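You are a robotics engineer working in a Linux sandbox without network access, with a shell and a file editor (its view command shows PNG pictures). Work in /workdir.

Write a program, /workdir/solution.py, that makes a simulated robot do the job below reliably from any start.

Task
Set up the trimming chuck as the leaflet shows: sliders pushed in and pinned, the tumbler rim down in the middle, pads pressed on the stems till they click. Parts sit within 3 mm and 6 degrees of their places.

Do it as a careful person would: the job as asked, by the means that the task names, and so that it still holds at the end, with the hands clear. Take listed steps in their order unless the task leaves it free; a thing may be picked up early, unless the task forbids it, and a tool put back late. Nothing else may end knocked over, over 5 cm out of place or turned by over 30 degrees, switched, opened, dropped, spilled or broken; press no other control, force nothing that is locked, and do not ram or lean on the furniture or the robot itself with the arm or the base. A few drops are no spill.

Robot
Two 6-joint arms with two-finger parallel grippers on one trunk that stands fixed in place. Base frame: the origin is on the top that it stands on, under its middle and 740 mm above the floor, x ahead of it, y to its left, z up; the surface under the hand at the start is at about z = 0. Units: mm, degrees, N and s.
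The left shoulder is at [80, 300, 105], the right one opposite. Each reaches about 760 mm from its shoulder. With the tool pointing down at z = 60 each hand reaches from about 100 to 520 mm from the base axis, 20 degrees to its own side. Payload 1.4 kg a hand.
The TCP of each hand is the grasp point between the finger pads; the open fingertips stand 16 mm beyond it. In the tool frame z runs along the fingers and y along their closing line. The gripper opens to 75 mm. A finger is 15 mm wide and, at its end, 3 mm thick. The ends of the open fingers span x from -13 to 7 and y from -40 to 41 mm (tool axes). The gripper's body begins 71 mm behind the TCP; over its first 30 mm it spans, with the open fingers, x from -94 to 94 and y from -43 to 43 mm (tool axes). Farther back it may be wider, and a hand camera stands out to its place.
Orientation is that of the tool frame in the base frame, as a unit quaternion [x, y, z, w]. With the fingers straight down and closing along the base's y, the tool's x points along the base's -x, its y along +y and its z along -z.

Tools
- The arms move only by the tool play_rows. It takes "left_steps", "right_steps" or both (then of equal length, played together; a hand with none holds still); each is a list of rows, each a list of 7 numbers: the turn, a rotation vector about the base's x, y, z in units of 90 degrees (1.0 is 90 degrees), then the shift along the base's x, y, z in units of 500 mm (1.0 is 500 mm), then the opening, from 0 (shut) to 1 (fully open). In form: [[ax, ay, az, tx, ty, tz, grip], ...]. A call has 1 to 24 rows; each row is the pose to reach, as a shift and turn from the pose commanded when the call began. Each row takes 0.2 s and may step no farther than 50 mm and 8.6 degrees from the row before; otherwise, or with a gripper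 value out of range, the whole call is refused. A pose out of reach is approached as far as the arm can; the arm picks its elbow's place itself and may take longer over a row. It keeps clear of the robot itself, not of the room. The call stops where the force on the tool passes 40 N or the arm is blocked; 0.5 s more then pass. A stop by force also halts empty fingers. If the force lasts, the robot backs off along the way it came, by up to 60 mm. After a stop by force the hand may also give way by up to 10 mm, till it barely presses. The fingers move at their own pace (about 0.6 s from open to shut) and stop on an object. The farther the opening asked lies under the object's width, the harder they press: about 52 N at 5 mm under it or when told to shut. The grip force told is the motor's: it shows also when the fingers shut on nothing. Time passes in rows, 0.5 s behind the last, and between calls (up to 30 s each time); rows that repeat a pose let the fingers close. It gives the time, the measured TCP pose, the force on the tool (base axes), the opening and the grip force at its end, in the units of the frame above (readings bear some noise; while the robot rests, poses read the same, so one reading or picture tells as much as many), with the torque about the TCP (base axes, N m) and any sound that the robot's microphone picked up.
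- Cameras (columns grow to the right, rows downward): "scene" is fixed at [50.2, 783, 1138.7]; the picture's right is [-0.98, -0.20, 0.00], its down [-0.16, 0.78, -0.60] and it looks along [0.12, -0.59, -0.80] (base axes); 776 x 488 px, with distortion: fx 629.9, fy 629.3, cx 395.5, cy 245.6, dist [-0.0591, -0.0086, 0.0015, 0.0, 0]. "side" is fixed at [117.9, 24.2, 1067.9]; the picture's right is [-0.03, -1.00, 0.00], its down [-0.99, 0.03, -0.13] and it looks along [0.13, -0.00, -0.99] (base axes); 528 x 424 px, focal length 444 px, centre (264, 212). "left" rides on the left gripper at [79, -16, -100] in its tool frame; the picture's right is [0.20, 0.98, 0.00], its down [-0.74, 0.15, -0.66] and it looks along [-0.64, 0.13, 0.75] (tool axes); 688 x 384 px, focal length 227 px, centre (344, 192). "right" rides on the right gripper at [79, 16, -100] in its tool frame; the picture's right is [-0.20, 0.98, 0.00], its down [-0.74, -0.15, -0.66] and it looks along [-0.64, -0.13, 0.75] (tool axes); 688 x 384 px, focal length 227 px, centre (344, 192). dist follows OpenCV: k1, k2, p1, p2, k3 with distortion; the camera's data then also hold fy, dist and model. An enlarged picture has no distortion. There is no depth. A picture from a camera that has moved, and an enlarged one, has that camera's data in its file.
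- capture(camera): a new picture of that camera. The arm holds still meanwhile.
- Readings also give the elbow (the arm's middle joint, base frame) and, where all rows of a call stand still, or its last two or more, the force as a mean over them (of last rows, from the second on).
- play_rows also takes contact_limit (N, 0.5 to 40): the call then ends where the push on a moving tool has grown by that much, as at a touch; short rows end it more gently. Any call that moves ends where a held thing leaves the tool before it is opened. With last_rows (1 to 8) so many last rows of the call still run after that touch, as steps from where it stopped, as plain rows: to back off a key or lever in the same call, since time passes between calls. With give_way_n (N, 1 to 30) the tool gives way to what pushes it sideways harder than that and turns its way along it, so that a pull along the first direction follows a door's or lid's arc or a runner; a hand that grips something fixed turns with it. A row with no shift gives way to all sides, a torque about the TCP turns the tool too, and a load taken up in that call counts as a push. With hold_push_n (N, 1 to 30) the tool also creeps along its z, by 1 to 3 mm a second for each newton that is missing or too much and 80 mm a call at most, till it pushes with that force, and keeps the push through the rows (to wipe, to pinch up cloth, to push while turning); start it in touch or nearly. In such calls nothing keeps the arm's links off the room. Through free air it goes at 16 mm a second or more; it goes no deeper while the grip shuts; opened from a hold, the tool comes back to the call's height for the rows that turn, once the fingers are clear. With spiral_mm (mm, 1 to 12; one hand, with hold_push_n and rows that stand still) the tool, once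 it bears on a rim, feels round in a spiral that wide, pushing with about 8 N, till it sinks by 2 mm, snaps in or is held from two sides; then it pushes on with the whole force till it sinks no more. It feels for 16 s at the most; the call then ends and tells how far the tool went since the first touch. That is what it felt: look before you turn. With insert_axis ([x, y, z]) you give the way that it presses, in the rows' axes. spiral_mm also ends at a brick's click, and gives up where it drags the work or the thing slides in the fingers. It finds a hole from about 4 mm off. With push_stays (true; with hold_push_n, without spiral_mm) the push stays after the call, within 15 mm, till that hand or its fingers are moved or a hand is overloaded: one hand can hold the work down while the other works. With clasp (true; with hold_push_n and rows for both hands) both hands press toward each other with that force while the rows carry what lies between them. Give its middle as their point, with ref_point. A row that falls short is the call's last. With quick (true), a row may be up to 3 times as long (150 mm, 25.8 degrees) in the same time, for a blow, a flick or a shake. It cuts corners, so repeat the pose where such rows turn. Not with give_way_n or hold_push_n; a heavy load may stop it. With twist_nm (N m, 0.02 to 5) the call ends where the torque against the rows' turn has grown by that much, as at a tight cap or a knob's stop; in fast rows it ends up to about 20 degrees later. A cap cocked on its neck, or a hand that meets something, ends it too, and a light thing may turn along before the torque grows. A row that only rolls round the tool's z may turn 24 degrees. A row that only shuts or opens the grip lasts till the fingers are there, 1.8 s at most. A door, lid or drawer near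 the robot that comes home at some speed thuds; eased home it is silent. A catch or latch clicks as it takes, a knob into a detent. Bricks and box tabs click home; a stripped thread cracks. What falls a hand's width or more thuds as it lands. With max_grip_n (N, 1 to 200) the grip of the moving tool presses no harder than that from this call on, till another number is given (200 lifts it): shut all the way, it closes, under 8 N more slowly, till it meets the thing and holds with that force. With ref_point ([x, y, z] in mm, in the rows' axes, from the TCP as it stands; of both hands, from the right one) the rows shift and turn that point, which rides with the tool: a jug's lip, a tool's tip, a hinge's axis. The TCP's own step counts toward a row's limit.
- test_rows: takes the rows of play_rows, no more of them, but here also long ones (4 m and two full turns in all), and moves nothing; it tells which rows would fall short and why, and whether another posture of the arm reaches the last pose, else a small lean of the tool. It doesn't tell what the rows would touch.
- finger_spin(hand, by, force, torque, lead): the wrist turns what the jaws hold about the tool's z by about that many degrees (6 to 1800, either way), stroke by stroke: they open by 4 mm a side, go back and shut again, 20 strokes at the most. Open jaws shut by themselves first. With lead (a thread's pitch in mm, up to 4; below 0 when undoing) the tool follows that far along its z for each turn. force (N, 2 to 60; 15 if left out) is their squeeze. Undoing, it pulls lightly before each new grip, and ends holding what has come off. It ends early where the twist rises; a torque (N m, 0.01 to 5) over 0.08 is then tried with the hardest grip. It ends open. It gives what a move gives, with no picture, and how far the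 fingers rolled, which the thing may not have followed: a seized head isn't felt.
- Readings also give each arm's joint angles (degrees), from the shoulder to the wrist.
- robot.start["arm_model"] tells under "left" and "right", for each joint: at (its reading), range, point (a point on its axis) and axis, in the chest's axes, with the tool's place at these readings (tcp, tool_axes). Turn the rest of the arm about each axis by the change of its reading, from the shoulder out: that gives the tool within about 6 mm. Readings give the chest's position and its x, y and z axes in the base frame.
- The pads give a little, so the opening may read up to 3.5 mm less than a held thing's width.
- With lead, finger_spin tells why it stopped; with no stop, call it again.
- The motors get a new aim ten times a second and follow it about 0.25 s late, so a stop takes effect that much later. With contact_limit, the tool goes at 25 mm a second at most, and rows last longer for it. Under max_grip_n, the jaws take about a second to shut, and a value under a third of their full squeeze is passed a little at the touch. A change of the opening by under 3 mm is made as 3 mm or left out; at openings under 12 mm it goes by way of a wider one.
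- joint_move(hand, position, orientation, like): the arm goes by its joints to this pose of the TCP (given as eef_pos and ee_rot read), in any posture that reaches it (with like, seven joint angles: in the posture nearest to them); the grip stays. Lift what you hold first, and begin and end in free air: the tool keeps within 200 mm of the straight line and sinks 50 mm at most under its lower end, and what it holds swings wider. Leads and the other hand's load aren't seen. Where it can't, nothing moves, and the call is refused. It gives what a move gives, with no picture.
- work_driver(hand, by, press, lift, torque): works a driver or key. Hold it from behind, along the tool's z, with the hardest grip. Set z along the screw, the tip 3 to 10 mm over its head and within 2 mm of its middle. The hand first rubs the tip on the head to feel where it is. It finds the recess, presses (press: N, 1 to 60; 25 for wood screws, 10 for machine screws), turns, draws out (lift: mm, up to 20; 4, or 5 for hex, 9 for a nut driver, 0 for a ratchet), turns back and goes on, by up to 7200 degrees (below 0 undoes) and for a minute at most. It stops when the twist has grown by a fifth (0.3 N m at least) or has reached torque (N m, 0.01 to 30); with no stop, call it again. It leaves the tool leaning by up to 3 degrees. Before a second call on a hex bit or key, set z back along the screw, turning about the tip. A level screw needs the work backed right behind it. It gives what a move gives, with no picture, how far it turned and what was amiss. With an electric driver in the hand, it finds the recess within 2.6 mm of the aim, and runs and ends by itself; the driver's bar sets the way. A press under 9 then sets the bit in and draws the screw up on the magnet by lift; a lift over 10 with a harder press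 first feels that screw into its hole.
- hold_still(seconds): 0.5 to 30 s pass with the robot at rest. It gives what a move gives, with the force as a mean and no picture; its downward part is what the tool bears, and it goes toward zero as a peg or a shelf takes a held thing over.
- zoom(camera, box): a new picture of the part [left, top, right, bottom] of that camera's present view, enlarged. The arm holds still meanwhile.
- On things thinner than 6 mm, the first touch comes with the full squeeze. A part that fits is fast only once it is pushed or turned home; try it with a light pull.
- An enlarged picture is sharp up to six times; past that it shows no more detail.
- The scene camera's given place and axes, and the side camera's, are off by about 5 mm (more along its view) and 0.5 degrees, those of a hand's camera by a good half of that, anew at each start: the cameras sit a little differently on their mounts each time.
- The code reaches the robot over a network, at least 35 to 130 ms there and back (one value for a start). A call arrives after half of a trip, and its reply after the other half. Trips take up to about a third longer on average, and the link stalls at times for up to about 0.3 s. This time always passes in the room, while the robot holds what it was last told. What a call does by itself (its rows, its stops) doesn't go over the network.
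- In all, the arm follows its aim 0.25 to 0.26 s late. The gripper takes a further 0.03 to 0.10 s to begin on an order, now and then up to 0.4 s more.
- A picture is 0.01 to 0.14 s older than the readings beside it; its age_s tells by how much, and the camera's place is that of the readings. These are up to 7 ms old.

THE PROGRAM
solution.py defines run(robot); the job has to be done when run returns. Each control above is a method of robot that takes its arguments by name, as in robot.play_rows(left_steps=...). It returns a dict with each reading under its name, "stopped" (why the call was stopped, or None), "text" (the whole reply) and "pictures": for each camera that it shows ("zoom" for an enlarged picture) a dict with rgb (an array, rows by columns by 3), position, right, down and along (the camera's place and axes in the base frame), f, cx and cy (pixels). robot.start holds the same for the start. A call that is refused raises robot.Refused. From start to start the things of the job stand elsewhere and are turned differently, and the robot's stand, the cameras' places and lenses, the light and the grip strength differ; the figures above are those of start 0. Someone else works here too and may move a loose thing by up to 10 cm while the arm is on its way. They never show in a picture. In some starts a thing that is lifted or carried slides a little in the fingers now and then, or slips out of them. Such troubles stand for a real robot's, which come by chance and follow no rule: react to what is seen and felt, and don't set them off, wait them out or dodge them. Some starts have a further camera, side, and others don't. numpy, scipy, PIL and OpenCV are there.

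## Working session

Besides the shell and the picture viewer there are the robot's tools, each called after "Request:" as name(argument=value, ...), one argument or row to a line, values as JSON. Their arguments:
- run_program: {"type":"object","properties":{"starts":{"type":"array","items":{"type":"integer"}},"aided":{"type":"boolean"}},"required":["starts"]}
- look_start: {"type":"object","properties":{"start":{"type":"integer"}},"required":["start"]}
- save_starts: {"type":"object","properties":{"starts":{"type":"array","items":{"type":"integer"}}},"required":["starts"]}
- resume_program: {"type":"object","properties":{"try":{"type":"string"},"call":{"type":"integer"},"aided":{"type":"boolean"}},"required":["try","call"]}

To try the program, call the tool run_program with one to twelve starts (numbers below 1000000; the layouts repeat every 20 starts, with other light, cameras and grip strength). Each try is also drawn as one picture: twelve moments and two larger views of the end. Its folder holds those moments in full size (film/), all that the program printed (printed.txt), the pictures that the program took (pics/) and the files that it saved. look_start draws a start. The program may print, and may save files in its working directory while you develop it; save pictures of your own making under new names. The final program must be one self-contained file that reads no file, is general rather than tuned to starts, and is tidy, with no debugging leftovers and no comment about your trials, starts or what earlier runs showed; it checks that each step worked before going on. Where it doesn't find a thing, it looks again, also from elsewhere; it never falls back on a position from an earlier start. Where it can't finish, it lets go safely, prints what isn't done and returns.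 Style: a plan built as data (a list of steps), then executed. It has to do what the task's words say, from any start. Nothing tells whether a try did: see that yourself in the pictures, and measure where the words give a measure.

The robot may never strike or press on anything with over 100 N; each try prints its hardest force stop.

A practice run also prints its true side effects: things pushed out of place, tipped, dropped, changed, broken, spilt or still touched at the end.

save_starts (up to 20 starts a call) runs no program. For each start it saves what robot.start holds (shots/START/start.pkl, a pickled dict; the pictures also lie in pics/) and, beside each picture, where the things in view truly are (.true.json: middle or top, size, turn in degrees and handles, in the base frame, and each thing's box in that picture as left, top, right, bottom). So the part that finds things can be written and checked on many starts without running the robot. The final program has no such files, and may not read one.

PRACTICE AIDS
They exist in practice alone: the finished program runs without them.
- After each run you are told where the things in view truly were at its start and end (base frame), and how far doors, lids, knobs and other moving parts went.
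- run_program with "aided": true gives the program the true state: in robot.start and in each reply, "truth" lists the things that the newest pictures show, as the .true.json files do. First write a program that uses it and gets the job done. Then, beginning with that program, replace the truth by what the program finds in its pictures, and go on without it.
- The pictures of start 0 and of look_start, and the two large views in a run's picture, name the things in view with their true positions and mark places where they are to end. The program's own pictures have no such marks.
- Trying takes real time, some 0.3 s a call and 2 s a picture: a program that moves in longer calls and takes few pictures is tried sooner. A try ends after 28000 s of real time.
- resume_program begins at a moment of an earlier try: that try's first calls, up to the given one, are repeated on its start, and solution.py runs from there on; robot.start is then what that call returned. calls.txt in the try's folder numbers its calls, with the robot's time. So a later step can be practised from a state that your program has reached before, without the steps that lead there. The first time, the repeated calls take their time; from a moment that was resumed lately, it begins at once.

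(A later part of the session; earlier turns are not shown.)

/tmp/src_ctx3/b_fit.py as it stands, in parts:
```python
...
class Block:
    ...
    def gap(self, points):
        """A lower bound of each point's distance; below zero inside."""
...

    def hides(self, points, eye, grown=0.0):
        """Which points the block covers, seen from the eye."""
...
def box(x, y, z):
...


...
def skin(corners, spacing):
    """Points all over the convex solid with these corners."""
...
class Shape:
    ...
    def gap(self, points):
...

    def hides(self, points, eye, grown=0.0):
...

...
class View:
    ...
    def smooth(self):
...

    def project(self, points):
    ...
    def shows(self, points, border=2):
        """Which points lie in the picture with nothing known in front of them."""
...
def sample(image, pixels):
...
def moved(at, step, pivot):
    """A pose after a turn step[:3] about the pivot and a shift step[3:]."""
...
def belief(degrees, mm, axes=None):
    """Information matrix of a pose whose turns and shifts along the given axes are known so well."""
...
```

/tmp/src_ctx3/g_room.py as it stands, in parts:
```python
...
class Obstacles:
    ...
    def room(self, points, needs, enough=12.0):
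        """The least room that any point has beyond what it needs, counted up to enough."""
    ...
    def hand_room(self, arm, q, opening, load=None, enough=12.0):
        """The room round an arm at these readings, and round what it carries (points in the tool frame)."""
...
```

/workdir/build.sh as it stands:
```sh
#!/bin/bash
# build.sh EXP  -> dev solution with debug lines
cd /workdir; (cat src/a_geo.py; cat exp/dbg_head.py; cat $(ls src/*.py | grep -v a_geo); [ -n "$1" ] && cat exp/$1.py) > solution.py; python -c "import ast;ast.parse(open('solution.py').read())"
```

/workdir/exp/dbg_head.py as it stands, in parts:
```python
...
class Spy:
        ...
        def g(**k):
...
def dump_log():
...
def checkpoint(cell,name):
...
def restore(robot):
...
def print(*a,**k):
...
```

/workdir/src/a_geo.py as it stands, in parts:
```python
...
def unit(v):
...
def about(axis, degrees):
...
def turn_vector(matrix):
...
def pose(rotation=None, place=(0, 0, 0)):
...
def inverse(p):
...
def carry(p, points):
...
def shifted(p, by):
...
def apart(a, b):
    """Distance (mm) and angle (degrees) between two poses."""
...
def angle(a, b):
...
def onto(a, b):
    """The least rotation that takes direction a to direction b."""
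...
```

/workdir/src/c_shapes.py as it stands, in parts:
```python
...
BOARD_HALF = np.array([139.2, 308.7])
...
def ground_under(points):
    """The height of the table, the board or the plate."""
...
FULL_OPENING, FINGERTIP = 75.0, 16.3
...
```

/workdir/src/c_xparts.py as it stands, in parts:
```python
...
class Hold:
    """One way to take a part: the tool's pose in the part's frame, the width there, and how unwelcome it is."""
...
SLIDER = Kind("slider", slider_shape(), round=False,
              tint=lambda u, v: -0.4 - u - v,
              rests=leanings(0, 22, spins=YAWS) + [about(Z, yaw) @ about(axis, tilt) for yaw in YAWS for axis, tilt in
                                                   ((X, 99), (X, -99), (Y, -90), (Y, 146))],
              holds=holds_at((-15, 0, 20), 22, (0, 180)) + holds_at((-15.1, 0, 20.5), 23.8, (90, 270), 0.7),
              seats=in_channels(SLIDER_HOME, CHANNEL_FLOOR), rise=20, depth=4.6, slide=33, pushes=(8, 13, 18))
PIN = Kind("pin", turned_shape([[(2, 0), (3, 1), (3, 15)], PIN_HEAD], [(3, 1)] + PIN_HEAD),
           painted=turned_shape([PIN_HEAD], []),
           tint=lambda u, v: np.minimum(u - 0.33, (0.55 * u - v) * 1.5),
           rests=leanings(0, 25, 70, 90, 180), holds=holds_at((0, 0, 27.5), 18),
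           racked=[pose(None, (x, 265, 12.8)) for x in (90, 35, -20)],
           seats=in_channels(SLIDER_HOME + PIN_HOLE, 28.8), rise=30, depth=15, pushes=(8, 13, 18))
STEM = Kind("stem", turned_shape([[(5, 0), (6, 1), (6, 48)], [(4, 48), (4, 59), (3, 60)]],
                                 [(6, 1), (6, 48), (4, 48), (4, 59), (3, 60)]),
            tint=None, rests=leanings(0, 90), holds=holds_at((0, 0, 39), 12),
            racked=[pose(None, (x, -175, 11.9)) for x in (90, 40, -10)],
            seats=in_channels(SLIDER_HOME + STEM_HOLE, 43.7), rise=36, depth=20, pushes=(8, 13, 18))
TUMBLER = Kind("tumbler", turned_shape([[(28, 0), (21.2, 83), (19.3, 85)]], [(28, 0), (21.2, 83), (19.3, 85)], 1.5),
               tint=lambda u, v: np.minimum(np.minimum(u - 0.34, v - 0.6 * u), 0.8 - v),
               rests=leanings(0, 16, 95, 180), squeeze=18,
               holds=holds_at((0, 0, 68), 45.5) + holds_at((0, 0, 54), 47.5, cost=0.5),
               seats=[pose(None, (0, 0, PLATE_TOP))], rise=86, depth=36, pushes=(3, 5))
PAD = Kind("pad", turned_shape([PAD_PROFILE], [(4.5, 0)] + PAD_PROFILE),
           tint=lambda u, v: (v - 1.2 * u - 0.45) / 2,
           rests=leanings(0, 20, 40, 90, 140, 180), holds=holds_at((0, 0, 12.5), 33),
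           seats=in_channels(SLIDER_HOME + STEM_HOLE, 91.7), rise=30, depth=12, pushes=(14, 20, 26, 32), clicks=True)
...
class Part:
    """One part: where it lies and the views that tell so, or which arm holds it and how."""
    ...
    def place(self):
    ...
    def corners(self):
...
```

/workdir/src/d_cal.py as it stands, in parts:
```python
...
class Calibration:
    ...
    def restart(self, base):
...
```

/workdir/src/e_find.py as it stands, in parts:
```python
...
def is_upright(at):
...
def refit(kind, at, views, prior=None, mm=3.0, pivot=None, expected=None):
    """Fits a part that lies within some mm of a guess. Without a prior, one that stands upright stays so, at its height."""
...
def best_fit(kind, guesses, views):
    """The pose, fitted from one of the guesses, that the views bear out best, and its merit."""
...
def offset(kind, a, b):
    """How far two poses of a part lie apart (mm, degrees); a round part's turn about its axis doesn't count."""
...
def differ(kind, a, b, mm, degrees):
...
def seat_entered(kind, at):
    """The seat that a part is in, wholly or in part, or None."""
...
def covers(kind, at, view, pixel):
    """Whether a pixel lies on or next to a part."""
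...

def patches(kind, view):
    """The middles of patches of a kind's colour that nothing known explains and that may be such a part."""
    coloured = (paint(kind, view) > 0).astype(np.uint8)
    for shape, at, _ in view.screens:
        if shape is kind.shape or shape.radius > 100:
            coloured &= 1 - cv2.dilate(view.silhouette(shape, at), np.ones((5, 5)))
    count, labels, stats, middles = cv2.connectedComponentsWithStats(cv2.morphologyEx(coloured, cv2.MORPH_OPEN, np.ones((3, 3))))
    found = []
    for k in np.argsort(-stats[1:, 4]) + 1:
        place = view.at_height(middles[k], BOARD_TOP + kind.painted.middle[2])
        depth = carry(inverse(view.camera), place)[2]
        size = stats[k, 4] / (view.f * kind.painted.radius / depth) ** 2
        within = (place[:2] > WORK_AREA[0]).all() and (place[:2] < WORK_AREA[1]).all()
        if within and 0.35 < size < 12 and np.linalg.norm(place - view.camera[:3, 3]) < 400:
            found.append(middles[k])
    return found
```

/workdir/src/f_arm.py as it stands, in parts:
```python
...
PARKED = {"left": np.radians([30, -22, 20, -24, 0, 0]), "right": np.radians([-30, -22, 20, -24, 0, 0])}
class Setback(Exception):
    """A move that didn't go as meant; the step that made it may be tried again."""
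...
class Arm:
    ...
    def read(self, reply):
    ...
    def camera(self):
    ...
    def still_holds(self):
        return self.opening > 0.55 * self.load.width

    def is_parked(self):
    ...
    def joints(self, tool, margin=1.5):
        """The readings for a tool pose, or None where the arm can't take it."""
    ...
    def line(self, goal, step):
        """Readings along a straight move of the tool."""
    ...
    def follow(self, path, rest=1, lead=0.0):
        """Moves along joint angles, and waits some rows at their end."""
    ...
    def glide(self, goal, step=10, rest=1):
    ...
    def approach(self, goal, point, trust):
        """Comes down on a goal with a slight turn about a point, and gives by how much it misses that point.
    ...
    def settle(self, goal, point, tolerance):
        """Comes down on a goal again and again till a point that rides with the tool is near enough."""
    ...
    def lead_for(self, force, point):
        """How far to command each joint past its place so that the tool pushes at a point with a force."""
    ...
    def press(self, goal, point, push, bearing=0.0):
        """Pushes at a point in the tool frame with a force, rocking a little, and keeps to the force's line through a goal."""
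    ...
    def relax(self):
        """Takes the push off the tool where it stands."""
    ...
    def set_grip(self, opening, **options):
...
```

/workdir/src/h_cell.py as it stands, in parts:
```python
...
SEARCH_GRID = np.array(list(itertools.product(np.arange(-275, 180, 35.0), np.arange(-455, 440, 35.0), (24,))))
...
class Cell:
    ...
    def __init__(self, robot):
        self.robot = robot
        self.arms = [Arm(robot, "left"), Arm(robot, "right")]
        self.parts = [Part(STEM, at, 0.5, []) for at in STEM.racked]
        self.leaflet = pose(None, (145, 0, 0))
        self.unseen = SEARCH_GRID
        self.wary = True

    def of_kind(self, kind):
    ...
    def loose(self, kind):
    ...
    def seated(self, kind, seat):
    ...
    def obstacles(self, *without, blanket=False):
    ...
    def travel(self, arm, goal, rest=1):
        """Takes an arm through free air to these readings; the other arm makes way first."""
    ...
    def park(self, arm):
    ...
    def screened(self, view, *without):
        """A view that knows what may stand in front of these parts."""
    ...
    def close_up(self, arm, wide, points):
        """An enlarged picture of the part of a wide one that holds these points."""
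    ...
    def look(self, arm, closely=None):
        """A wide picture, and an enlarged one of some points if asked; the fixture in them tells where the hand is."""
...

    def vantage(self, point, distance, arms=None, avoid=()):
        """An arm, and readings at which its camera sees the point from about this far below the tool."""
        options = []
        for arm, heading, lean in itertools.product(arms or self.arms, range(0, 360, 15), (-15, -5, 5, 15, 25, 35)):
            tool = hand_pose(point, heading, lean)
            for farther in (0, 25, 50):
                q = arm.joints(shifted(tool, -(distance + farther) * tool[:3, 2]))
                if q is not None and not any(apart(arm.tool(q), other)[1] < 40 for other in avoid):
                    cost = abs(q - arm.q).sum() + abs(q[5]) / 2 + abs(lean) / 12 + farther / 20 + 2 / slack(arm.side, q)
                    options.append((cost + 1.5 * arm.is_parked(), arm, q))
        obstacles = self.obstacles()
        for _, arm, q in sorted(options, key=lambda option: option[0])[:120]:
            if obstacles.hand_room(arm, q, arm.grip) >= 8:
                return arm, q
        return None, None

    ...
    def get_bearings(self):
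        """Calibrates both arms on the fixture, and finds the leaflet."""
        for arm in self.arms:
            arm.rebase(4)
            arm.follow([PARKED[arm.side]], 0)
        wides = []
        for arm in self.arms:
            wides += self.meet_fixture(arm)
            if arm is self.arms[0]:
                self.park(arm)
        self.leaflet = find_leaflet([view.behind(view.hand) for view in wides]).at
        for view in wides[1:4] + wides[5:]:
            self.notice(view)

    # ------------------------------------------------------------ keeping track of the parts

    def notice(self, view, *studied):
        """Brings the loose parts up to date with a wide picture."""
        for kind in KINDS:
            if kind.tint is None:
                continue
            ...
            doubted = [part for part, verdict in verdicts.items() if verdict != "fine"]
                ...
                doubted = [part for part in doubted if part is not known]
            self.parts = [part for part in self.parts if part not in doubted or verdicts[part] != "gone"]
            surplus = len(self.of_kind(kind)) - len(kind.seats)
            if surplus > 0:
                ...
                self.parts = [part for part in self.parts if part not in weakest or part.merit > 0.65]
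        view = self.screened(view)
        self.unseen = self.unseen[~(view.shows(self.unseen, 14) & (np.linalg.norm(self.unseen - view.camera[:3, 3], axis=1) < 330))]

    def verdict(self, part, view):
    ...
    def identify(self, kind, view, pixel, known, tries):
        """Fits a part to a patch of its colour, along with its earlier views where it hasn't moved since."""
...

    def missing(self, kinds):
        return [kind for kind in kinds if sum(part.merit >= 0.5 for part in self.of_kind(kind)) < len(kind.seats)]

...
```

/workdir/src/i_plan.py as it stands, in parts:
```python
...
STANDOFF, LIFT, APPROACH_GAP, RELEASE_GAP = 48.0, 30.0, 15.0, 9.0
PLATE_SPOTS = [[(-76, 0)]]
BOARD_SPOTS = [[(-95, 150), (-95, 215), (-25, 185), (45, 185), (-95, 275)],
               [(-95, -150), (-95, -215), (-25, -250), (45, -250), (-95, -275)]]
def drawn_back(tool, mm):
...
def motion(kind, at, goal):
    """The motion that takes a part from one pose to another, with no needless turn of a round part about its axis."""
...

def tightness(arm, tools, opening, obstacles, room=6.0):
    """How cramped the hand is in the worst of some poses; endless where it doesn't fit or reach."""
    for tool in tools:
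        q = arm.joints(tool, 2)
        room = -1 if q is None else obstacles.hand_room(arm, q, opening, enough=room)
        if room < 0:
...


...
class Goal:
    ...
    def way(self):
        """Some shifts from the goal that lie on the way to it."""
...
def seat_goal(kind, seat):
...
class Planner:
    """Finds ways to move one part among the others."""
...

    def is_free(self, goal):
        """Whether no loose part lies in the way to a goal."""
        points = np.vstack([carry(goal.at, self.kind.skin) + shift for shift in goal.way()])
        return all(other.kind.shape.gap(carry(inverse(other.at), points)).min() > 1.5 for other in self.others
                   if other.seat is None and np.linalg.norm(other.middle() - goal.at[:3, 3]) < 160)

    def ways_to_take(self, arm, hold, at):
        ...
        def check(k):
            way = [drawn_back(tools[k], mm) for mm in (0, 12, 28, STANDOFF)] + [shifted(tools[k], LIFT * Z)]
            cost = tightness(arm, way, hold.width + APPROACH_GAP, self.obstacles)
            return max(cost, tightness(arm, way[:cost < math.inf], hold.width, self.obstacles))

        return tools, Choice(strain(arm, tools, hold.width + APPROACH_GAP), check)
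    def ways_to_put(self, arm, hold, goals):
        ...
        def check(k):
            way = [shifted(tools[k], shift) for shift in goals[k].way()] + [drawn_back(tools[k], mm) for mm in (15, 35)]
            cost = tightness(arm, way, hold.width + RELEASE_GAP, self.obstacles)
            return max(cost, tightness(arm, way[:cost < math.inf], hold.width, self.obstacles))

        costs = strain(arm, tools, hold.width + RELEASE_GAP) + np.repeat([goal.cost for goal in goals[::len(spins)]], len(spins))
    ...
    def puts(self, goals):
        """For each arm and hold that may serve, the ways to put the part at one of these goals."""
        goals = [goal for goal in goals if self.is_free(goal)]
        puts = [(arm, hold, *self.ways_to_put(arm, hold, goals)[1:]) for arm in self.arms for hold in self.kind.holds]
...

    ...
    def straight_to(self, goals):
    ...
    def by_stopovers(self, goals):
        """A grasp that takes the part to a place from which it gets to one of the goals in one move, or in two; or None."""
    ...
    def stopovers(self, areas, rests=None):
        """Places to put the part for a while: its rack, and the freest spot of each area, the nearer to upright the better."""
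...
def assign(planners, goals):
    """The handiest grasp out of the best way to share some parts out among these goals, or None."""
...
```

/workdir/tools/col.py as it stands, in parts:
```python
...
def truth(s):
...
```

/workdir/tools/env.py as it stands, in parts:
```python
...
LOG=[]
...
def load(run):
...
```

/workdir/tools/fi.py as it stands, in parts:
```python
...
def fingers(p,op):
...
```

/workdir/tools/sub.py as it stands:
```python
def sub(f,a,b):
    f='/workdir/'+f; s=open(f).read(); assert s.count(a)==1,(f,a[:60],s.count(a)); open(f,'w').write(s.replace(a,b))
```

```bash
cd /workdir; python - <<'E'
exec(open('tools/sub.py').read())
sub('src/f_arm.py','return self.opening > 0.55 * self.load.width','return self.opening > max(4, self.load.width - 8)')
s=open('src/h_cell.py').read()
a=s.index('    def missing(self')
s=s[:a]+'''    def forget(self, part):
        """Gives a part up as lost; the search for it will begin where it last was."""
        self.unseen, self.last_loss = SEARCH_GRID, part.middle()
        self.parts.remove(part)

    def spot_stems(self, arm, wide):
        """Looks closely at whatever may be a stem in a wide picture; bare steel has no colour to go by."""
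        for guesses in stem_guesses(self.screened(wide)):
            if self.missing([STEM]):
                close = self.close_up(arm, wide, carry(guesses[0], 1.3 * (STEM.shape.corners - 7 * Z)))
                at, score = best_fit(STEM, guesses, [close])
                print('   stem?',carry(at,STEM.shape.middle).round(),'tilt %.0f merit %.2f'%(angle(at[:3,2],Z),score))  #DBG
                if score > 0.7 and all(offset(STEM, at, part.place())[0] > 10 for part in self.of_kind(STEM)):
                    self.parts.append(Part(STEM, at, score, [close]))

    def missing(self, kinds):
        return [kind for kind in kinds if sum(part.merit >= 0.5 for part in self.of_kind(kind)) < len(kind.seats)]

    def search(self, kinds):
        """Looks round till all parts of these kinds are known: first at the board, or where one was lost."""
        while self.missing(kinds) and len(self.unseen):
            beyond = (np.maximum(abs(self.unseen[:, :2]) - BOARD_HALF, 0) if self.last_loss is None
                      else (self.unseen - self.last_loss)[:, :2])
            weights = np.exp(-np.linalg.norm(beyond, axis=1) / 70)
            spacing = np.linalg.norm(self.unseen[:, None] - self.unseen, axis=2)
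            best = (np.exp(-(spacing / 90) ** 2) @ weights).argmax()
            point = self.unseen[best]
            self.unseen = self.unseen[spacing[best] > 30]
            arm, q = self.vantage(point, 125)
            print('  search',point,arm and arm.side,len(self.unseen),[k.name for k in self.missing(kinds)])  #DBG
            if arm:
                self.travel(arm, q)
                wide = self.look(arm)[0]
                self.notice(wide)
                if self.missing([STEM]):
                    self.spot_stems(arm, wide)
                self.unseen = self.unseen[~self.covered(wide, 250 if self.missing([STEM]) else 330)]

    def covered(self, view, distance):
        """Which of the places yet to be searched a view shows from near enough."""
        return self.screened(view).shows(self.unseen, 14) & (np.linalg.norm(self.unseen - view.camera[:3, 3], axis=1) < distance)

    def study(self, arm, part):
        """Looks closely at a part that lies before the hand; tells whether it is there, and forgets it if not."""
        kind = part.kind
        wide, close = self.look(arm, carry(pose(None, part.middle()), box(*[np.array([-1, 1]) * (0.6 * kind.shape.radius + 8)] * 3)))
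        at, score = best_fit(kind, [part.at], [self.screened(close, part)])
        if kind.tint is None and score < 0.75:
            guesses = [guess for guesses in stem_guesses(self.screened(close, part)) for guess in guesses]
            at, score = best_fit(kind, [at, *guesses], [self.screened(close, part)])
        if kind.tint is None or score > 0.74 and is_upright(at):
            part.at, part.merit, part.views = at, score - 0.15 * (kind.tint is None), [close]
        else:
            part.merit = min(part.merit, 0.4)
            for view in (close, wide):
                pixel = next((p for p in patches(kind, self.screened(view, part)) if covers(kind, part.at, view, p)), None)
                if pixel is not None and part.merit < 0.7:
                    self.identify(kind, view, pixel, part, 7)
        seat = seat_entered(kind, part.at)
        home = seat is not None and not differ(kind, part.at, kind.seats[seat], 2.2, 4.5) and (part.clicked or not kind.clicks)
        part.seat = seat if home else None
        print('   study',kind.name,part.middle(),'tilt %.0f merit %.2f'%(angle(part.at[:3,2],Z),part.merit),'first %.2f'%score,'' if seat is None else 'seat %d %s %s %.1f'%(seat,home,(inverse(kind.seats[seat])@part.at)[:3,3],offset(kind,part.at,kind.seats[seat])[1]))  #DBG
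        LOG[-1]['fitted']=[(kind.name,part.at)]  #DBG
        if part.merit <= 0.5:
            self.forget(part)
        self.notice(wide, part)
        return part in self.parts
'''
open('src/h_cell.py','w').write(s)
sub('src/h_cell.py','''        view = self.screened(view)
        self.unseen = self.unseen[~(view.shows(self.unseen, 14) & (np.linalg.norm(self.unseen - view.camera[:3, 3], axis=1) < 330))]
''','')
sub('src/h_cell.py','''            self.parts = [part for part in self.parts if part not in doubted or verdicts[part] != "gone"]
''','''            for part in doubted:
                if verdicts[part] == "gone":
                    print('   gone',kind.name,part.middle())  #DBG
                    self.forget(part)
''')
sub('src/h_cell.py','''        for view in wides[1:4] + wides[5:]:
            self.notice(view)
''','''        for view in wides[1:4] + wides[5:]:
            self.notice(view)
            self.unseen = self.unseen[~self.covered(view, 330)]
''')
sub('src/h_cell.py','''        self.unseen = SEARCH_GRID
        self.wary = True''','''        self.unseen, self.last_loss = SEARCH_GRID, None
        self.wary = True''')

sub('src/e_find.py','''def patches(kind, view):''','''def stem_guesses(view, count=4):
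    """For the places where a picture shows two edges a stem's width apart: the poses that a stem might have there."""
    eye = view.camera[:3, 3]
    grid = np.dstack(np.meshgrid(*[np.arange(-240, 241, 3.0)] * 2, [0]))[:0]
    grid = np.array(list(itertools.product(*(np.arange(-240, 241, 3.0) + centre for centre in eye[:2]), (0,))))
    grid[:, 2] = ground_under(grid)
    grid = grid[view.shows(grid + 8 * Z, 6) & (np.linalg.norm(grid - eye, axis=1) < 290)]
    picture = np.log(cv2.GaussianBlur(view.smooth(), (0, 0), view.f / 300) + 20)
    found = []
    for axis in [Z] + [about(Z, yaw) @ X for yaw in np.arange(0, 180, 7.5)]:
        middles = grid + (6 + 24 * axis[2]) * Z
        across = np.cross(axis, middles - eye)
        across /= np.linalg.norm(across, axis=1, keepdims=True)
        stations = middles[:, None] + np.outer(np.linspace(-15, 15, 5), axis)
        shades = [sample(picture, view.project(stations + mm * across[:, None])) for mm in (-8, -4, 4, 8)] if len(grid) else []
        steps = [np.linalg.norm(outer - inner, axis=2) for outer, inner in zip(shades[::3], shades[1:3])]
        scores = np.min([step / (step + 0.3) for step in steps], 0).mean(1) if steps else np.zeros(0)
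        found += [(scores[k], middles[k], axis) for k in np.argsort(-scores)[:12]]
    places = [(carry(hole, STEM.shape.middle), Z) for hole in (*STEM.racked, *STEM.seats)][:0]
    for _, middle, axis in sorted(found, key=lambda option: -option[0]):
        if len(places) < count and all(np.linalg.norm(middle - other) > 20 for other, _ in places):
            places.append((middle, axis))
    return [[pose(onto(Z, way), middle + (shift - 30) * way) for way in (axis, -axis) for shift in (-7, 0, 7, 14) if way[2] > -1]
            for middle, axis in places]


def patches(kind, view):''')
E
cat > src/j_work.py <<'E'


# ---------------------------------------------------------------- taking parts and setting them down

PINCH = np.array([0, 0, 9.0])
MISSES = np.array([(0, 0, 0), (0, 0, 0), (1.2, 0, 0), (-0.6, 1, 0), (-0.6, -1, 0)])


def pinched(kind, hold, seen):
    """A part's pose in the tool frame once the fingers have centred and squared it."""
    meant = inverse(hold.tool)
    change = motion(kind, meant, seen)
    step = np.r_[turn_vector(change) * Y, (carry(change, PINCH) - PINCH) * [1, 0, 1]]
    return moved(meant, step, PINCH)


class Fitter(Cell):
    """The cell's handiwork."""

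    def __init__(self, robot):
        super().__init__(robot)
        self.oriented = self.reviewed = self.upset = False

    def free_seats(self, kind):
        return [seat_goal(kind, seat) for seat in range(len(kind.seats)) if not self.seated(kind, seat)]

    def next_grasp(self, kind):
        """The best next move for a kind: a part to its seat or a stage nearer to it, or something else out of the way."""
        self.search(KINDS)
        if not self.loose(kind) and self.free_seats(kind):
            self.unseen = SEARCH_GRID
            self.search([kind])
        parts, goals = self.loose(kind), self.free_seats(kind)
        if not parts:
            raise Setback(f"a {kind.name} is nowhere to be seen")
        for part in parts:
            seat = seat_entered(kind, part.at)
            if seat is not None:
                parts, goals = [part], [seat_goal(kind, seat)]
                break
        planners = [Planner(self, part) for part in parts]
        grasps = itertools.chain([assign(planners, goals)], (planner.by_stopovers(goals) for planner in planners),
                                 self.clearings(parts, goals))
        grasp = next(filter(None, grasps), None)
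        if grasp is None:
            for part in parts:
                self.forget(part)
            raise Setback(f"no hand can bring a {kind.name} to its place")
        return grasp

    def clearings(self, parts, goals):
        """Grasps that move a loose part away from these parts or goals, the nearest first."""
        def distance(other):
            places = [goal.landing[:3, 3] for goal in goals] + [part.middle() for part in parts if part is not other]
            return np.linalg.norm((places - other.middle())[:, :2], axis=1).min()

        for other in sorted((part for kind in KINDS for part in self.loose(kind)), key=distance):
            if distance(other) < 100 and all(differ(other.kind, other.at, hole, 4, 8) for hole in other.kind.racked):
                planner = Planner(self, other)
                yield planner.straight_to(planner.stopovers(BOARD_SPOTS))

    def take(self, grasp):
        """Closes a hand on a part. Gives False, with nothing touched, where a close look calls for a new plan."""
        arm, part, kind, hold, tool = grasp.arm, grasp.part, grasp.part.kind, grasp.hold, grasp.tool
        arm.grip = min(FULL_OPENING, hold.width + APPROACH_GAP)
        self.travel(arm, arm.joints(drawn_back(tool, STANDOFF), 0))
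        for lowered in (False, True):
            planned = part.at
            there = self.study(arm, part) and part.seat is None and not differ(kind, planned, part.at, 8, 10)
            tool = motion(kind, planned, part.at) @ tool
            if not there or tightness(arm, [tool, drawn_back(tool, 15)], arm.grip - 3, self.obstacles(part)) == math.inf:
                if lowered:
                    arm.glide(drawn_back(arm.tool(), STANDOFF))
                return False
            if not lowered:
                arm.glide(drawn_back(tool, 24), rest=0)
                arm.sag = 0.5 * (arm.meant - arm.q)
                arm.glide(tool, 4)
        if np.linalg.norm(carry(arm.tool(), PINCH) - carry(tool, PINCH)) > 1.8:
            arm.settle(tool, carry(tool, PINCH), 1.2)
        in_hand = pinched(kind, hold, inverse(arm.tool()) @ part.at)
        self.reviewed = False
        arm.set_grip(0, max_grip_n=kind.squeeze)
        print('   closed',arm.opening,arm.reply[arm.side+'_grip_force'],(in_hand@hold.tool)[:3,3])  #DBG
        if not -5 < arm.opening - hold.width < 3:
            part.views = []
            arm.set_grip(hold.width + APPROACH_GAP)
            raise Setback(f"the fingers didn't close on the {kind.name}")
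        arm.load, part.holder, part.in_hand, part.width, part.clicked = part, arm, in_hand, hold.width, False
        return True

    def regard(self, arm, *points):
        """Looks at the held part, and at some points beside it, to learn just how it sits in the fingers."""
        part, kind = arm.load, arm.load.kind
        if not arm.still_holds():
            raise Setback(f"the {kind.name} has slipped out")
        wide, close = self.look(arm, np.vstack([part.corners(), *points]))
        tool, views = arm.tool(), [self.screened(close, part)]
        pivot, expected = carry(tool, PINCH), part.place()
        fit = refit(kind, expected, views, belief((0.3, 2, 0.3), (1, 0.25, 0.7), tool[:3, :3]), 2, pivot)
        if fit.support < 0.78:
            prior = belief((0.5, 8, 0.5), (3, 0.4, 3), tool[:3, :3])
            slid = [moved(expected, np.r_[tool[:3, 1] * math.radians(degrees), tool[:3, :3] @ (x, 0, z)], pivot)
                    for degrees in (0, -15, 15) for x, z in ((0, 0), (-5, 0), (5, 0), (0, 6), (0, 12))]
            fits = [fit] + [refit(kind, at, views, prior, 3, pivot) for at in slid]
            fit = max(fits, key=lambda fit: fit.support * fit.count ** 0.3)
        ch=inverse(tool)@motion(kind,expected,fit.at)@tool; print('   regard %.2f'%fit.support,fit.count,carry(ch,PINCH)-PINCH,np.degrees(turn_vector(ch)),'trim',LOG[-1]['views'][0].camera[:3,3]-LOG[-1]['guess'][:3,3])  #DBG
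        LOG[-1]['fitted']=[(kind.name,fit.at)]  #DBG
        if fit.support > 0.45:
            part.in_hand = inverse(tool) @ fit.at
        self.notice(wide)

    def tool_for(self, arm, at):
        """The tool's pose at which its load has this pose."""
        return motion(arm.load.kind, arm.load.place(), at) @ arm.tool()

    def bring(self, arm, goals):
        """Carries the load to a little above one of the goals, and gives that goal; None where it gets to none."""
        part = arm.load
        for _ in range(4):
            planner = Planner(self, part)
            tools, aims, choice = planner.ways_to_put(arm, Hold(inverse(part.in_hand), part.width, 0), planner.free(goals))
            if choice.best[0] == math.inf:
                return None
            tool, goal = tools[choice.best[1]], aims[choice.best[1]]
            self.travel(arm, arm.joints(shifted(tool, goal.way()[1]), 0))
            self.regard(arm)
            distance, degrees = apart(tool, self.tool_for(arm, goal.at))
            if distance < 3 and degrees < 4 and planner.free([goal]):
                return goal
        return None

    def set_down(self, arm, goal):
        """Lowers the load from above a goal till it rests there."""
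        arm.glide(self.tool_for(arm, shifted(goal.at, 10 * Z)), 5, 0)
        arm.sag = 0.5 * (arm.meant - arm.q)
        arm.glide(self.tool_for(arm, goal.at), 2)
        arm.press(self.tool_for(arm, goal.at), arm.load.in_hand[:3, 3], -1.5 * Z)
        arm.relax()

    def insert(self, arm, goal):
        """Lowers the load from above a goal into its mouth, and on to the landing."""
        part, kind = arm.load, arm.load.kind
        for miss in MISSES:
            landing = shifted(goal.landing, miss)
            above, mouth = shifted(landing, (goal.depth + 7) * Z), shifted(landing, (goal.depth + 2.5) * Z)
            if part.place()[2, 3] > above[2, 3] + 20:
                arm.glide(self.tool_for(arm, shifted(above, 8 * Z)), 7, 0)
            arm.approach(self.tool_for(arm, above), above[:3, 3], 0.8)
            self.regard(arm, mouth[:3, 3] - 6 * Z)
            arm.settle(self.tool_for(arm, mouth), mouth[:3, 3], 0.7)
            tool = self.tool_for(arm, landing)
            arm.glide(tool, max(1.8, goal.depth / 10))
            print('     slid',arm.tool()[:3,3]-tool[:3,3])  #DBG
            if arm.press(tool, part.in_hand[:3, 3], -min(kind.pushes[0], 5) * Z) < goal.depth - 2.5:
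                return
            arm.relax()
            arm.glide(shifted(arm.tool(), 8 * Z), 3, 0)
        raise Setback(f"the {kind.name} didn't go in")

    def drive(self, arm, goal):
        """Pushes the load, which is on its way into a seat, home; takes it out again if it won't go."""
        part, kind = arm.load, arm.load.kind
        way_out = kind.way_out(goal.seat)
        along, bearing = -unit(way_out), -2.5 * Z * bool(kind.slide)
        for push in kind.pushes:
            tool = shifted(arm.tool(), along * (along @ (goal.at - part.place())[:3, 3]))
            if kind.slide:
                arm.relax()
                arm.follow(arm.line(tool, 3), lead=arm.lead_for(bearing, part.middle()))
            arm.press(tool, PINCH, push * along, bearing)
            if part.clicked or not kind.clicks:
                arm.relax()
                self.regard(arm)
                print('   held at',(inverse(goal.at)@part.place())[:3,3])  #DBG
                if part.clicked or along @ (goal.at - part.place())[:3, 3] < 1.4:
                    return
        arm.relax()
        arm.glide(shifted(arm.tool(), way_out * (1 + 2 / np.linalg.norm(way_out)) - (part.place() - goal.at)[:3, 3]), 3)
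        raise Setback(f"the {kind.name} didn't go home")

    def let_go(self, arm, goal):
        """Opens the hand, draws it back, and looks where the part has come to rest."""
        part = arm.load
        part.at = part.place() if goal.depth else goal.settled
        arm.load, part.holder, part.views = None, None, []
        arm.set_grip(part.width + RELEASE_GAP)
        arm.glide(drawn_back(arm.tool(), 35), 7)
        self.study(arm, part)

    def put(self, arm, *choices):
        """Puts the load at a goal out of the first choice that it can get to, else down anywhere."""
        part = arm.load
        seat = seat_entered(part.kind, part.place())
        if seat is not None:
            goal = seat_goal(part.kind, seat)
        else:
            if self.obstacles().room(part.corners(), np.zeros(1)) < 10:
                arm.glide(shifted(arm.tool(), LIFT * Z), 6, 0)
            planner, as_held = Planner(self, part), [about(Z, yaw) @ part.place()[:3, :3] for yaw in range(0, 360, 45)]
            choices += tuple(planner.stopovers(PLATE_SPOTS + BOARD_SPOTS, rests) for rests in (None, as_held))
            goal = next(filter(None, (self.bring(arm, goals) for goals in choices)), None)
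            if goal is None:
                raise Setback(f"there is no place for the {part.kind.name}")
            print(' put',part.kind.name,goal.seat,goal.at[:3,3],'tilt %.0f'%angle(goal.at[:3,2],Z))  #DBG
            (self.insert if goal.depth else self.set_down)(arm, goal)
        if goal.seat is not None:
            self.drive(arm, goal)
        self.let_go(arm, goal)

    def recover(self):
        """After a setback: finds out whether a hand has lost its part, gets empty hands clear, and looks again."""
        for arm in self.arms:
            if arm.is_parked() or not self.oriented:
                continue
            arm.mishaps.append(arm.tool())
            if arm.load:
                arm.set_grip(0)
                if arm.still_holds():
                    continue
                print(f"The {arm.load.kind.name} has slipped out of the {arm.side} hand.")
                self.forget(arm.load)
                arm.load = None
            arm.set_grip(max(arm.grip, arm.opening + RELEASE_GAP))
            if self.obstacles().hand_room(arm, arm.q, arm.opening) < 12:
                arm.glide(drawn_back(arm.tool(), 35), 7)
            self.notice(self.look(arm)[0])

    # ------------------------------------------------------------ the steps of the job

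    def take_stock(self):
        """Finds the chuck and all parts."""
        if not self.oriented:
            self.get_bearings()
            self.oriented = True
        self.search(KINDS)
        self.wary = False

    def mount(self, kind):
        """Brings one more part of a kind to its seat, or the work a move nearer to that."""
        for arm in self.arms:
            if arm.load:
                again = arm.load.kind is kind and sum(apart(arm.tool(), old)[0] < 70 for old in arm.mishaps) < 3
                return self.put(arm, self.free_seats(kind) if again else [])
        grasp = self.next_grasp(kind)
        print(' take',grasp.part.kind.name,grasp.part.middle(),grasp.arm.side,'to',grasp.goal.seat,'cost %.1f lean %.0f'%(grasp.cost,angle(grasp.hold.tool[:3,2],-Z)))  #DBG
        if self.take(grasp):
            self.put(grasp.arm, [grasp.goal], self.free_seats(kind) if grasp.part.kind is kind else [])

    def review(self):
        """Looks the whole chuck over from two sides, and once more at any part that doesn't show as it should."""
        views = []
        for _ in range(2):
            arm, q = self.vantage(np.array([0, 0, 70.0]), 95, avoid=[view.hand[1] for view in views])
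            if arm is None:
                raise Setback("there is no view of the chuck")
            self.travel(arm, q)
            views.append(self.look(arm, np.vstack([part.corners() for part in self.parts if part.seat is not None]))[1])
        for part in [part for part in self.parts if part.seat is not None]:
            kind, home = part.kind, part.kind.seats[part.seat]
            fit = refit(kind, part.at, [self.screened(view, part) for view in views], belief(1, 1), 2)
            print('   review',kind.name,part.seat,'%.2f'%fit.support,fit.count,(inverse(home)@fit.at)[:3,3],'%.1f'%offset(kind,home,fit.at)[1])  #DBG
            if fit.support < 0.6 or differ(kind, fit.at, home, 2.2, 4.5):
                self.revisit(part)
        self.reviewed = True

    def revisit(self, part):
        """Studies a part from where it shows best."""
        arm, q = self.vantage(part.middle(), 80, watch=part)
        if arm is None:
            raise Setback(f"there is no view of a {part.kind.name}")
        self.travel(arm, q)
        self.study(arm, part)

    def withdraw(self):
        """Empties the hands and takes them clear of the work."""
        for arm in self.arms:
            if arm.load:
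                self.put(arm)
        for arm in self.arms:
            arm.grip = FULL_OPENING if arm.is_parked() else arm.grip
            self.park(arm)
E
cat > src/k_main.py <<'E'


# ---------------------------------------------------------------- the plan

class Step:
    """A piece of the job: what it is called, how to work at it, and how to tell that it is done."""

    def __init__(self, name, work, is_done, goes=10):
        self.name, self.work, self.is_done, self.goes = name, work, is_done, goes


LEAFLET_ORDER = [(SLIDER, "push slider {} in"), (PIN, "pin slider {}"), (STEM, "set stem {} in its slider"),
                 (TUMBLER, "set the tumbler rim down in the middle"), (PAD, "press pad {} on till it clicks")]


def mounted(kind, count, cell):
    return len(kind.seats) - len(cell.free_seats(kind)) >= count


def make_plan():
    return [
        Step("find the chuck and the parts", Fitter.take_stock, lambda cell: not cell.wary, goes=3),
        *(Step(words.format(count), functools.partial(Fitter.mount, kind=kind), functools.partial(mounted, kind, count))
          for kind, words in LEAFLET_ORDER for count in range(1, len(kind.seats) + 1)),
        Step("check the chuck", Fitter.review, lambda cell: cell.reviewed, goes=4),
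        Step("take the hands clear", Fitter.withdraw, lambda cell: all(arm.is_parked() for arm in cell.arms), goes=4),
    ]


def execute(cell, plan):
    """Works at the first step that isn't done, till all are done or one has used up its goes."""
    while True:
        step = next((step for step in plan if not step.is_done(cell)), None)
        if step is None or step.goes == 0:
            return
        step.goes -= 1
        try:
            if cell.upset:
                cell.recover()
                cell.upset = False
            step.work(cell)
        except (Setback, cell.robot.Refused) as trouble:
            print(f"Trouble with '{step.name}': {trouble}")
            cell.upset = True
        if not cell.upset and not cell.wary: checkpoint(cell,str(cell.robot.n))  #DBG


def run(robot):
    cell, plan = Fitter(robot), make_plan()
    cell = restore(robot) or cell  #DBG
    execute(cell, plan)
    undone = [step.name for step in plan[:-1] if not step.is_done(cell)]
    execute(cell, plan[-1:])
    undone += [step.name for step in plan[-1:] if not step.is_done(cell)]
    print("Not done: " + "; ".join(undone) if undone else "The chuck is set up.")
E
cat > exp/wrap.py <<'E'
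_run=run
def run(robot):
    try: _run(Spy(robot))
    finally: dump_log(); print('  cpu',time.process_time())
E
python - <<'E'
exec(open('/workdir/tools/sub.py').read())
sub('src/i_plan.py','''    def is_free(self, goal):
        """Whether no loose part lies in the way to a goal."""
        points = np.vstack([carry(goal.at, self.kind.skin) + shift for shift in goal.way()])
        return all(other.kind.shape.gap(carry(inverse(other.at), points)).min() > 1.5 for other in self.others
                   if other.seat is None and np.linalg.norm(other.middle() - goal.at[:3, 3]) < 160)
''','''    def free(self, goals):
        """The goals that no loose part blocks."""
        def blocks(other, goal):
            if other.seat is not None or np.linalg.norm(other.middle() - goal.at[:3, 3]) > 160:
                return False
            points = np.vstack([carry(goal.at, self.kind.skin) + shift for shift in goal.way()])
            return other.kind.shape.gap(carry(inverse(other.at), points)).min() < 1.5

        return [goal for goal in goals if not any(blocks(other, goal) for other in self.others)]
''')
sub('src/i_plan.py','goals = [goal for goal in goals if self.is_free(goal)]','goals = self.free(goals)')
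sub('src/h_cell.py','''    def vantage(self, point, distance, arms=None, avoid=()):
        """An arm, and readings at which its camera sees the point from about this far below the tool."""
        options = []
''','''    def vantage(self, point, distance, arms=None, avoid=(), watch=None):
        """An arm, and readings at which its camera sees the point from about this far below the tool.

        It keeps to other headings than the tool poses to avoid, and sees as much as it can of a part to watch."""
        def hidden(eye):
            points = carry(watch.at, watch.kind.skin[::3])
            return np.any([part.kind.shape.hides(carry(inverse(part.at), points), carry(inverse(part.at), eye), -0.5)
                           for part in self.parts if part is not watch], 0).mean()

        options = []
''')
sub('src/h_cell.py','''                    options.append((cost + 1.5 * arm.is_parked(), arm, q))
''','''                    cost += 20 * hidden(carry(arm.tool(q), arm.calibration.mount[:3, 3])) if watch else 0
                    options.append((cost + 1.5 * arm.is_parked(), arm, q))
''')
E
./build.sh wrap; cat > tools/pl.py <<'E'
exec(open('tools/col.py').read().split("if __name__")[0])
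class FakeRobot: n=0
def part_pose(kind,c,t,lean_dir=None):
    R=about(Z,t["yaw"])
    if t['tilt']:
        if abs(t['tilt'])>60: R=about(Z,t['yaw'])@about(Y,t['tilt'])
        else:
            d=unit([c[0]*(abs(c[0])>125),c[1]*(abs(c[1])>290),0]) if abs(c[0])>125 or abs(c[1])>290 else X
            R=about(np.cross(Z,d),t['tilt'])@R
    return pose(R,c-R@kind.shape.middle)
def mkcell(s):
    r=FakeRobot(); r.start=pickle.load(open(f'shots/{s}/start.pkl','rb')); cell=Fitter(r); cell.wary=False
    T=truth(s); pc=np.array([t for n,c,t in T if n=='plate'][0]['centre'])*[1,1,0]
    for a in cell.arms: a.calibration.restart(pose(None,-pc)); a.calibration.sightings=[1]; a.q=PARKED[a.side]
    n,c,t=[x for x in T if x[0]=='leaflet'][0]; R=about(Z,t['yaw']+90); cell.leaflet=pose(R,c*[1,1,0]-R@[96,0,0])
    cell.parts=[Part(k,part_pose(k,c,t),.9,[]) for k in KINDS for n,c,t in T if n==k.name]
    cell.search=lambda *a:0
    return cell
def playout(cell,kinds=None):
    out=[]
    for k in kinds or KINDS:
        for i in range(10):
            if not cell.free_seats(k): break
            try: g=cell.next_grasp(k)
            except Setback as e:
                out.append('FAIL(%s)'%e); cell.parts=[p for p in cell.parts if p.kind is not k]+[Part(k,a,.9,[]) for a in k.seats]
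                for j,p in enumerate(cell.of_kind(k)): p.seat=j
                break
            p=g.part; j=g.goal.seat
            out.append('%s%s%s:%.0f/%.0f'%(p.kind.name[:2],j if j is not None else '[%.0f,%.0f T%.0f]'%(*g.goal.at[:2,3],angle(g.goal.at[:3,2],Z)),g.arm.side[0].upper(),g.cost,angle(g.hold.tool[:3,2],-Z)*np.sign(g.hold.tool[2,0])*-1))
            p.at=g.goal.settled; p.seat=j
    return ' '.join(out)
if __name__=='__main__':
  print([(k.name,len(k.holds)) for k in KINDS])
  for s in [int(a) for a in sys.argv[1:]]:
    cell=mkcell(s); t0=time.time(); o=playout(cell)
    print(s,'%.0fs'%(time.time()-t0),o,flush=True)
E
python tools/pl.py 0 2 3 4 5 6 7 8 9 > /tmp/a.txt 2>&1 & python tools/pl.py 10 11 12 13 14 15 16 17 18 19 > /tmp/b.txt 2>&1; wait; cat /tmp/a.txt /tmp/b.txt
```

```text
[('slider', 336), ('pin', 84), ('stem', 84), ('tumbler', 165), ('pad', 84)]
Traceback (most recent call last):
  File "/workdir/tools/pl.py", line 36, in <module>
    cell=mkcell(s); t0=time.time(); o=playout(cell)
                                      ~~~~~~~^^^^^^
  File "/workdir/tools/pl.py", line 24, in playout
    try: g=cell.next_grasp(k)
           ~~~~~~~~~~~~~~~^^^
  File "/workdir/src/j_work.py", line 42, in next_grasp
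    grasps = itertools.chain([assign(planners, goals)], (planner.by_stopovers(goals) for planner in planners),
                              ~~~~~~^^^^^^^^^^^^^^^^^
  File "/workdir/src/i_plan.py", line 190, in assign
    grasps = {(planner, goal): planner.straight_to([goal]) for planner in planners for goal in goals}
                               ~~~~~~~~~~~~~~~~~~~^^^^^^^^
  File "/workdir/src/i_plan.py", line 155, in straight_to
    return self.grasp(self.part.at, self.puts(goals))
           ~~~~~~~~~~^^^^^^^^^^^^^^^^^^^^^^^^^^^^^^^^
  File "/workdir/src/i_plan.py", line 149, in grasp
    if bounds[k] + 2 < least and take.best[0] < math.inf and hold.cost + take.best[0] + put.best[0] < least:
                                                                                        ^^^^^^^^
  File "/workdir/src/i_plan.py", line 60, in best
    best = min(best, (self.costs[k] + self.check(k), k))
                                      ~~~~~~~~~~^^^
  File "/workdir/src/i_plan.py", line 131, in check
    return max(cost, tightness(arm, way[:cost < math.inf], hold.width, self.obstacles))
                                    ~~~^^^^^^^^^^^^^^^^^^
TypeError: slice indices must be integers or None or have an __index__ method
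[('slider', 336), ('pin', 84), ('stem', 84), ('tumbler', 165), ('pad', 84)]
Traceback (most recent call last):
  File "/workdir/tools/pl.py", line 36, in <module>
    cell=mkcell(s); t0=time.time(); o=playout(cell)
  File "/workdir/tools/pl.py", line 15, in mkcell
    n,c,t=[x for x in T if x[0]=='leaflet'][0]; R=about(Z,t['yaw']+90); cell.leaflet=pose(R,c*[1,1,0]-R@[96,0,0])
          ~~~~~~~~~~~~~~~~~~~~~~~~~~~~~~~~~^^^
IndexError: list index out of range
```

```bash
cd /workdir; python - <<'E'
exec(open('/workdir/tools/sub.py').read())
sub('src/i_plan.py','''def tightness(arm, tools, opening, obstacles, room=6.0):
    """How cramped the hand is in the worst of some poses; endless where it doesn't fit or reach."""
    for tool in tools:
        q = arm.joints(tool, 2)
''','''def tightness(arm, tools, width, gap, obstacles):
    """How cramped the hand is at worst: open by a gap in each pose, and shut in the first; endless where it doesn't fit."""
    room = 6.0
    for tool, opening in [(tool, width + gap) for tool in tools] + [(tools[0], width)]:
        q = arm.joints(tool, 2)
''')
sub('src/i_plan.py','''            cost = tightness(arm, way, hold.width + APPROACH_GAP, self.obstacles)
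            return max(cost, tightness(arm, way[:cost < math.inf], hold.width, self.obstacles))
''','''            return tightness(arm, way, hold.width, APPROACH_GAP, self.obstacles)
''')
sub('src/i_plan.py','''            cost = tightness(arm, way, hold.width + RELEASE_GAP, self.obstacles)
            return max(cost, tightness(arm, way[:cost < math.inf], hold.width, self.obstacles))
''','''            return tightness(arm, way, hold.width, RELEASE_GAP, self.obstacles)
''')
sub('src/j_work.py','''            if not there or tightness(arm, [tool, drawn_back(tool, 15)], arm.grip - 3, self.obstacles(part)) == math.inf:
''','''            way = [drawn_back(tool, 0.5), drawn_back(tool, 15)]
            if not there or tightness(arm, way, hold.width, APPROACH_GAP - 3, self.obstacles(part)) == math.inf:
''')
sub('tools/pl.py',"n,c,t=[x for x in T if x[0]=='leaflet'][0]","n,c,t=([x for x in T if x[0]=='leaflet']+[(0,np.array([270,0,0]),dict(yaw=-90))])[0]")
E
python tools/pl.py 0 2 3 4 5 6 7 8 9 > /tmp/a.txt 2>&1 & python tools/pl.py 10 11 12 13 14 15 16 17 18 19 > /tmp/b.txt 2>&1; wait; cat /tmp/a.txt /tmp/b.txt
```

```text
[('slider', 336), ('pin', 84), ('stem', 84), ('tumbler', 165), ('pad', 84)]
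0 8s sl2L:3/-0 sl1L:3/-0 sl0L:3/10 pi2L:3/-0 pi0L:4/10 pi1L:5/20 st2R:2/10 st1R:3/20 st0R:3/20 tu0L:3/20 pa2R:3/10 pa1L:4/20 pa0R:5/20
2 8s sl2L:3/-0 sl1L:4/-0 sl0L:4/10 pi2L:3/-0 pi0L:4/10 pi1L:5/20 st2R:2/10 st1R:3/20 st0R:3/20 tu0L:3/20 pa2R:3/10 pa0R:4/30 pa1R:5/20
3 14s sl0L:3/-0 sl2L:3/-0 sl1L:4/-0 pi0L:3/-0 pi2L:3/-0 pi1L:5/-10 st2L:2/10 st1L:2/10 st0L:3/20 tu0L:2/10 pa0L:4/10 pa[-95,-212 T20]R:13/-40 pa1L:3/-0 pa[-92,-215 T20]R:11/-45 pa2L:3/-0
4 7s sl1L:3/-0 sl0L:3/10 sl2L:3/-0 pi2L:3/-0 pi0L:4/10 pi1L:5/20 st2R:2/10 st1R:3/20 st0R:3/20 tu0L:3/20 pa2R:3/10 pa0R:4/30 pa1R:5/20
5 11s sl1L:3/-0 sl2L:4/-0 sl[-90,-275 T22]R:14/-50 sl0R:6/10 pi2L:3/-0 pi0L:3/-0 pi1L:5/20 st2R:2/10 st1R:2/10 st0L:3/20 tu0L:3/20 pa2R:3/10 pa1R:5/20 pa0R:9/50
6 7s sl1L:3/-0 sl2L:3/-0 sl0L:4/10 pi2L:3/-0 pi0L:4/10 pi1L:5/20 st2R:2/10 st1R:3/20 st0R:3/20 tu0L:3/20 pa2R:4/20 pa0R:8/40 pa1L:10/-45
7 7s sl1L:3/-0 sl2L:3/-0 sl0L:4/10 pi2L:3/-0 pi0L:4/10 pi1L:5/20 st2R:2/10 st1R:3/20 st0R:3/20 tu0R:10/70 pa0R:5/20 pa1R:5/20 pa2R:16/-70
8 8s sl0L:4/10 sl2L:4/-0 sl1L:4/10 pi2L:3/-0 pi0L:4/10 pi1L:5/20 st1R:2/10 st2R:2/10 st0R:2/10 tu0R:3/20 pa2R:3/10 pa0R:4/10 pa1R:4/10
9 13s sl2L:3/-0 sl1L:3/-0 sl0L:4/10 pi2L:3/-0 pi0L:4/10 pi[-65,-11 T70]L:18/-60 pi1L:7/-20 st2R:2/10 st1R:3/20 st0R:3/20 tu0L:3/20 pa2R:3/10 pa1L:4/20 pa0R:5/30
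[('slider', 336), ('pin', 84), ('stem', 84), ('tumbler', 165), ('pad', 84)]
10 8s sl2L:3/-0 sl1L:4/-0 sl0L:4/20 pi2L:3/-0 pi0L:4/10 pi1L:5/20 st2R:2/10 st1R:3/20 st0R:3/20 tu0L:3/20 pa2R:4/10 pa0R:5/20 pa1R:5/20
11 16s sl2L:3/-0 sl1L:3/-0 sl0L:4/10 pi2L:3/-0 pi0L:3/10 pi1L:5/20 st2R:2/10 st1R:3/20 st0R:3/20 tu[-87,-158 T16]R:16/-70 tu0L:3/20 pa2R:3/10 pa1R:5/20 pa0R:5/20
12 7s sl1L:3/-0 sl0L:4/10 sl2L:4/20 pi2L:3/-0 pi0L:4/10 pi1L:5/20 st2R:2/10 st1R:3/20 st0R:3/20 tu0L:3/20 pa2R:3/10 pa1R:5/20 pa0R:5/40
13 8s sl1L:3/-0 sl2L:3/-0 sl0L:4/-0 pi2L:3/-0 pi0L:3/-0 pi1L:5/20 st2R:2/10 st1R:2/10 st0L:3/20 tu0L:3/20 pa2R:3/10 pa0R:5/20 pa1R:5/20
14 7s sl1L:3/-0 sl0L:3/-0 sl2L:3/10 pi0L:3/-0 pi2L:3/-0 pi1L:5/20 st1L:2/10 st2R:2/10 st0L:3/20 tu0L:4/20 pa0L:3/10 pa1L:4/20 pa2R:9/60
15 8s sl2L:3/10 sl0L:4/10 sl1L:4/-0 pi2L:4/10 pi1L:5/20 pi0L:5/20 st2R:2/10 st1R:2/10 st0R:2/10 tu0L:3/20 pa2R:3/10 pa0R:4/20 pa1R:5/20
16 17s sl2L:3/-0 sl1L:4/-0 sl0L:4/10 pi2L:3/-0 pi0L:4/10 pi1L:5/20 st2R:2/10 st1R:3/20 st0R:3/20 tu0R:10/70 pa2R:3/10 pa1R:5/20 FAIL(no hand can bring a pad to its place)
17 7s sl1L:3/-0 sl0L:4/10 sl2L:7/50 pi2L:3/-0 pi0L:4/10 pi1L:5/20 st2R:2/10 st1R:3/20 st0R:3/20 tu0L:3/20 pa2R:4/10 pa1R:5/20 pa0R:5/20
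18 8s sl1L:3/-0 sl0L:4/10 sl2L:6/40 pi2L:4/10 pi1L:5/20 pi0L:5/20 st2R:2/10 st1R:2/10 st0R:2/10 tu0R:3/20 pa2R:3/10 pa0R:4/20 pa1R:5/20
19 7s sl1L:3/-0 sl0L:3/10 sl2L:4/10 pi2L:4/10 pi1L:4/20 pi0L:5/20 st2R:2/-0 st1R:2/10 st0R:2/10 tu0L:6/40 pa2R:3/-0 pa1R:3/-0 pa0R:3/10
```

```bash
cd /workdir; ./build.sh wrap
```

```text
(no output)
```

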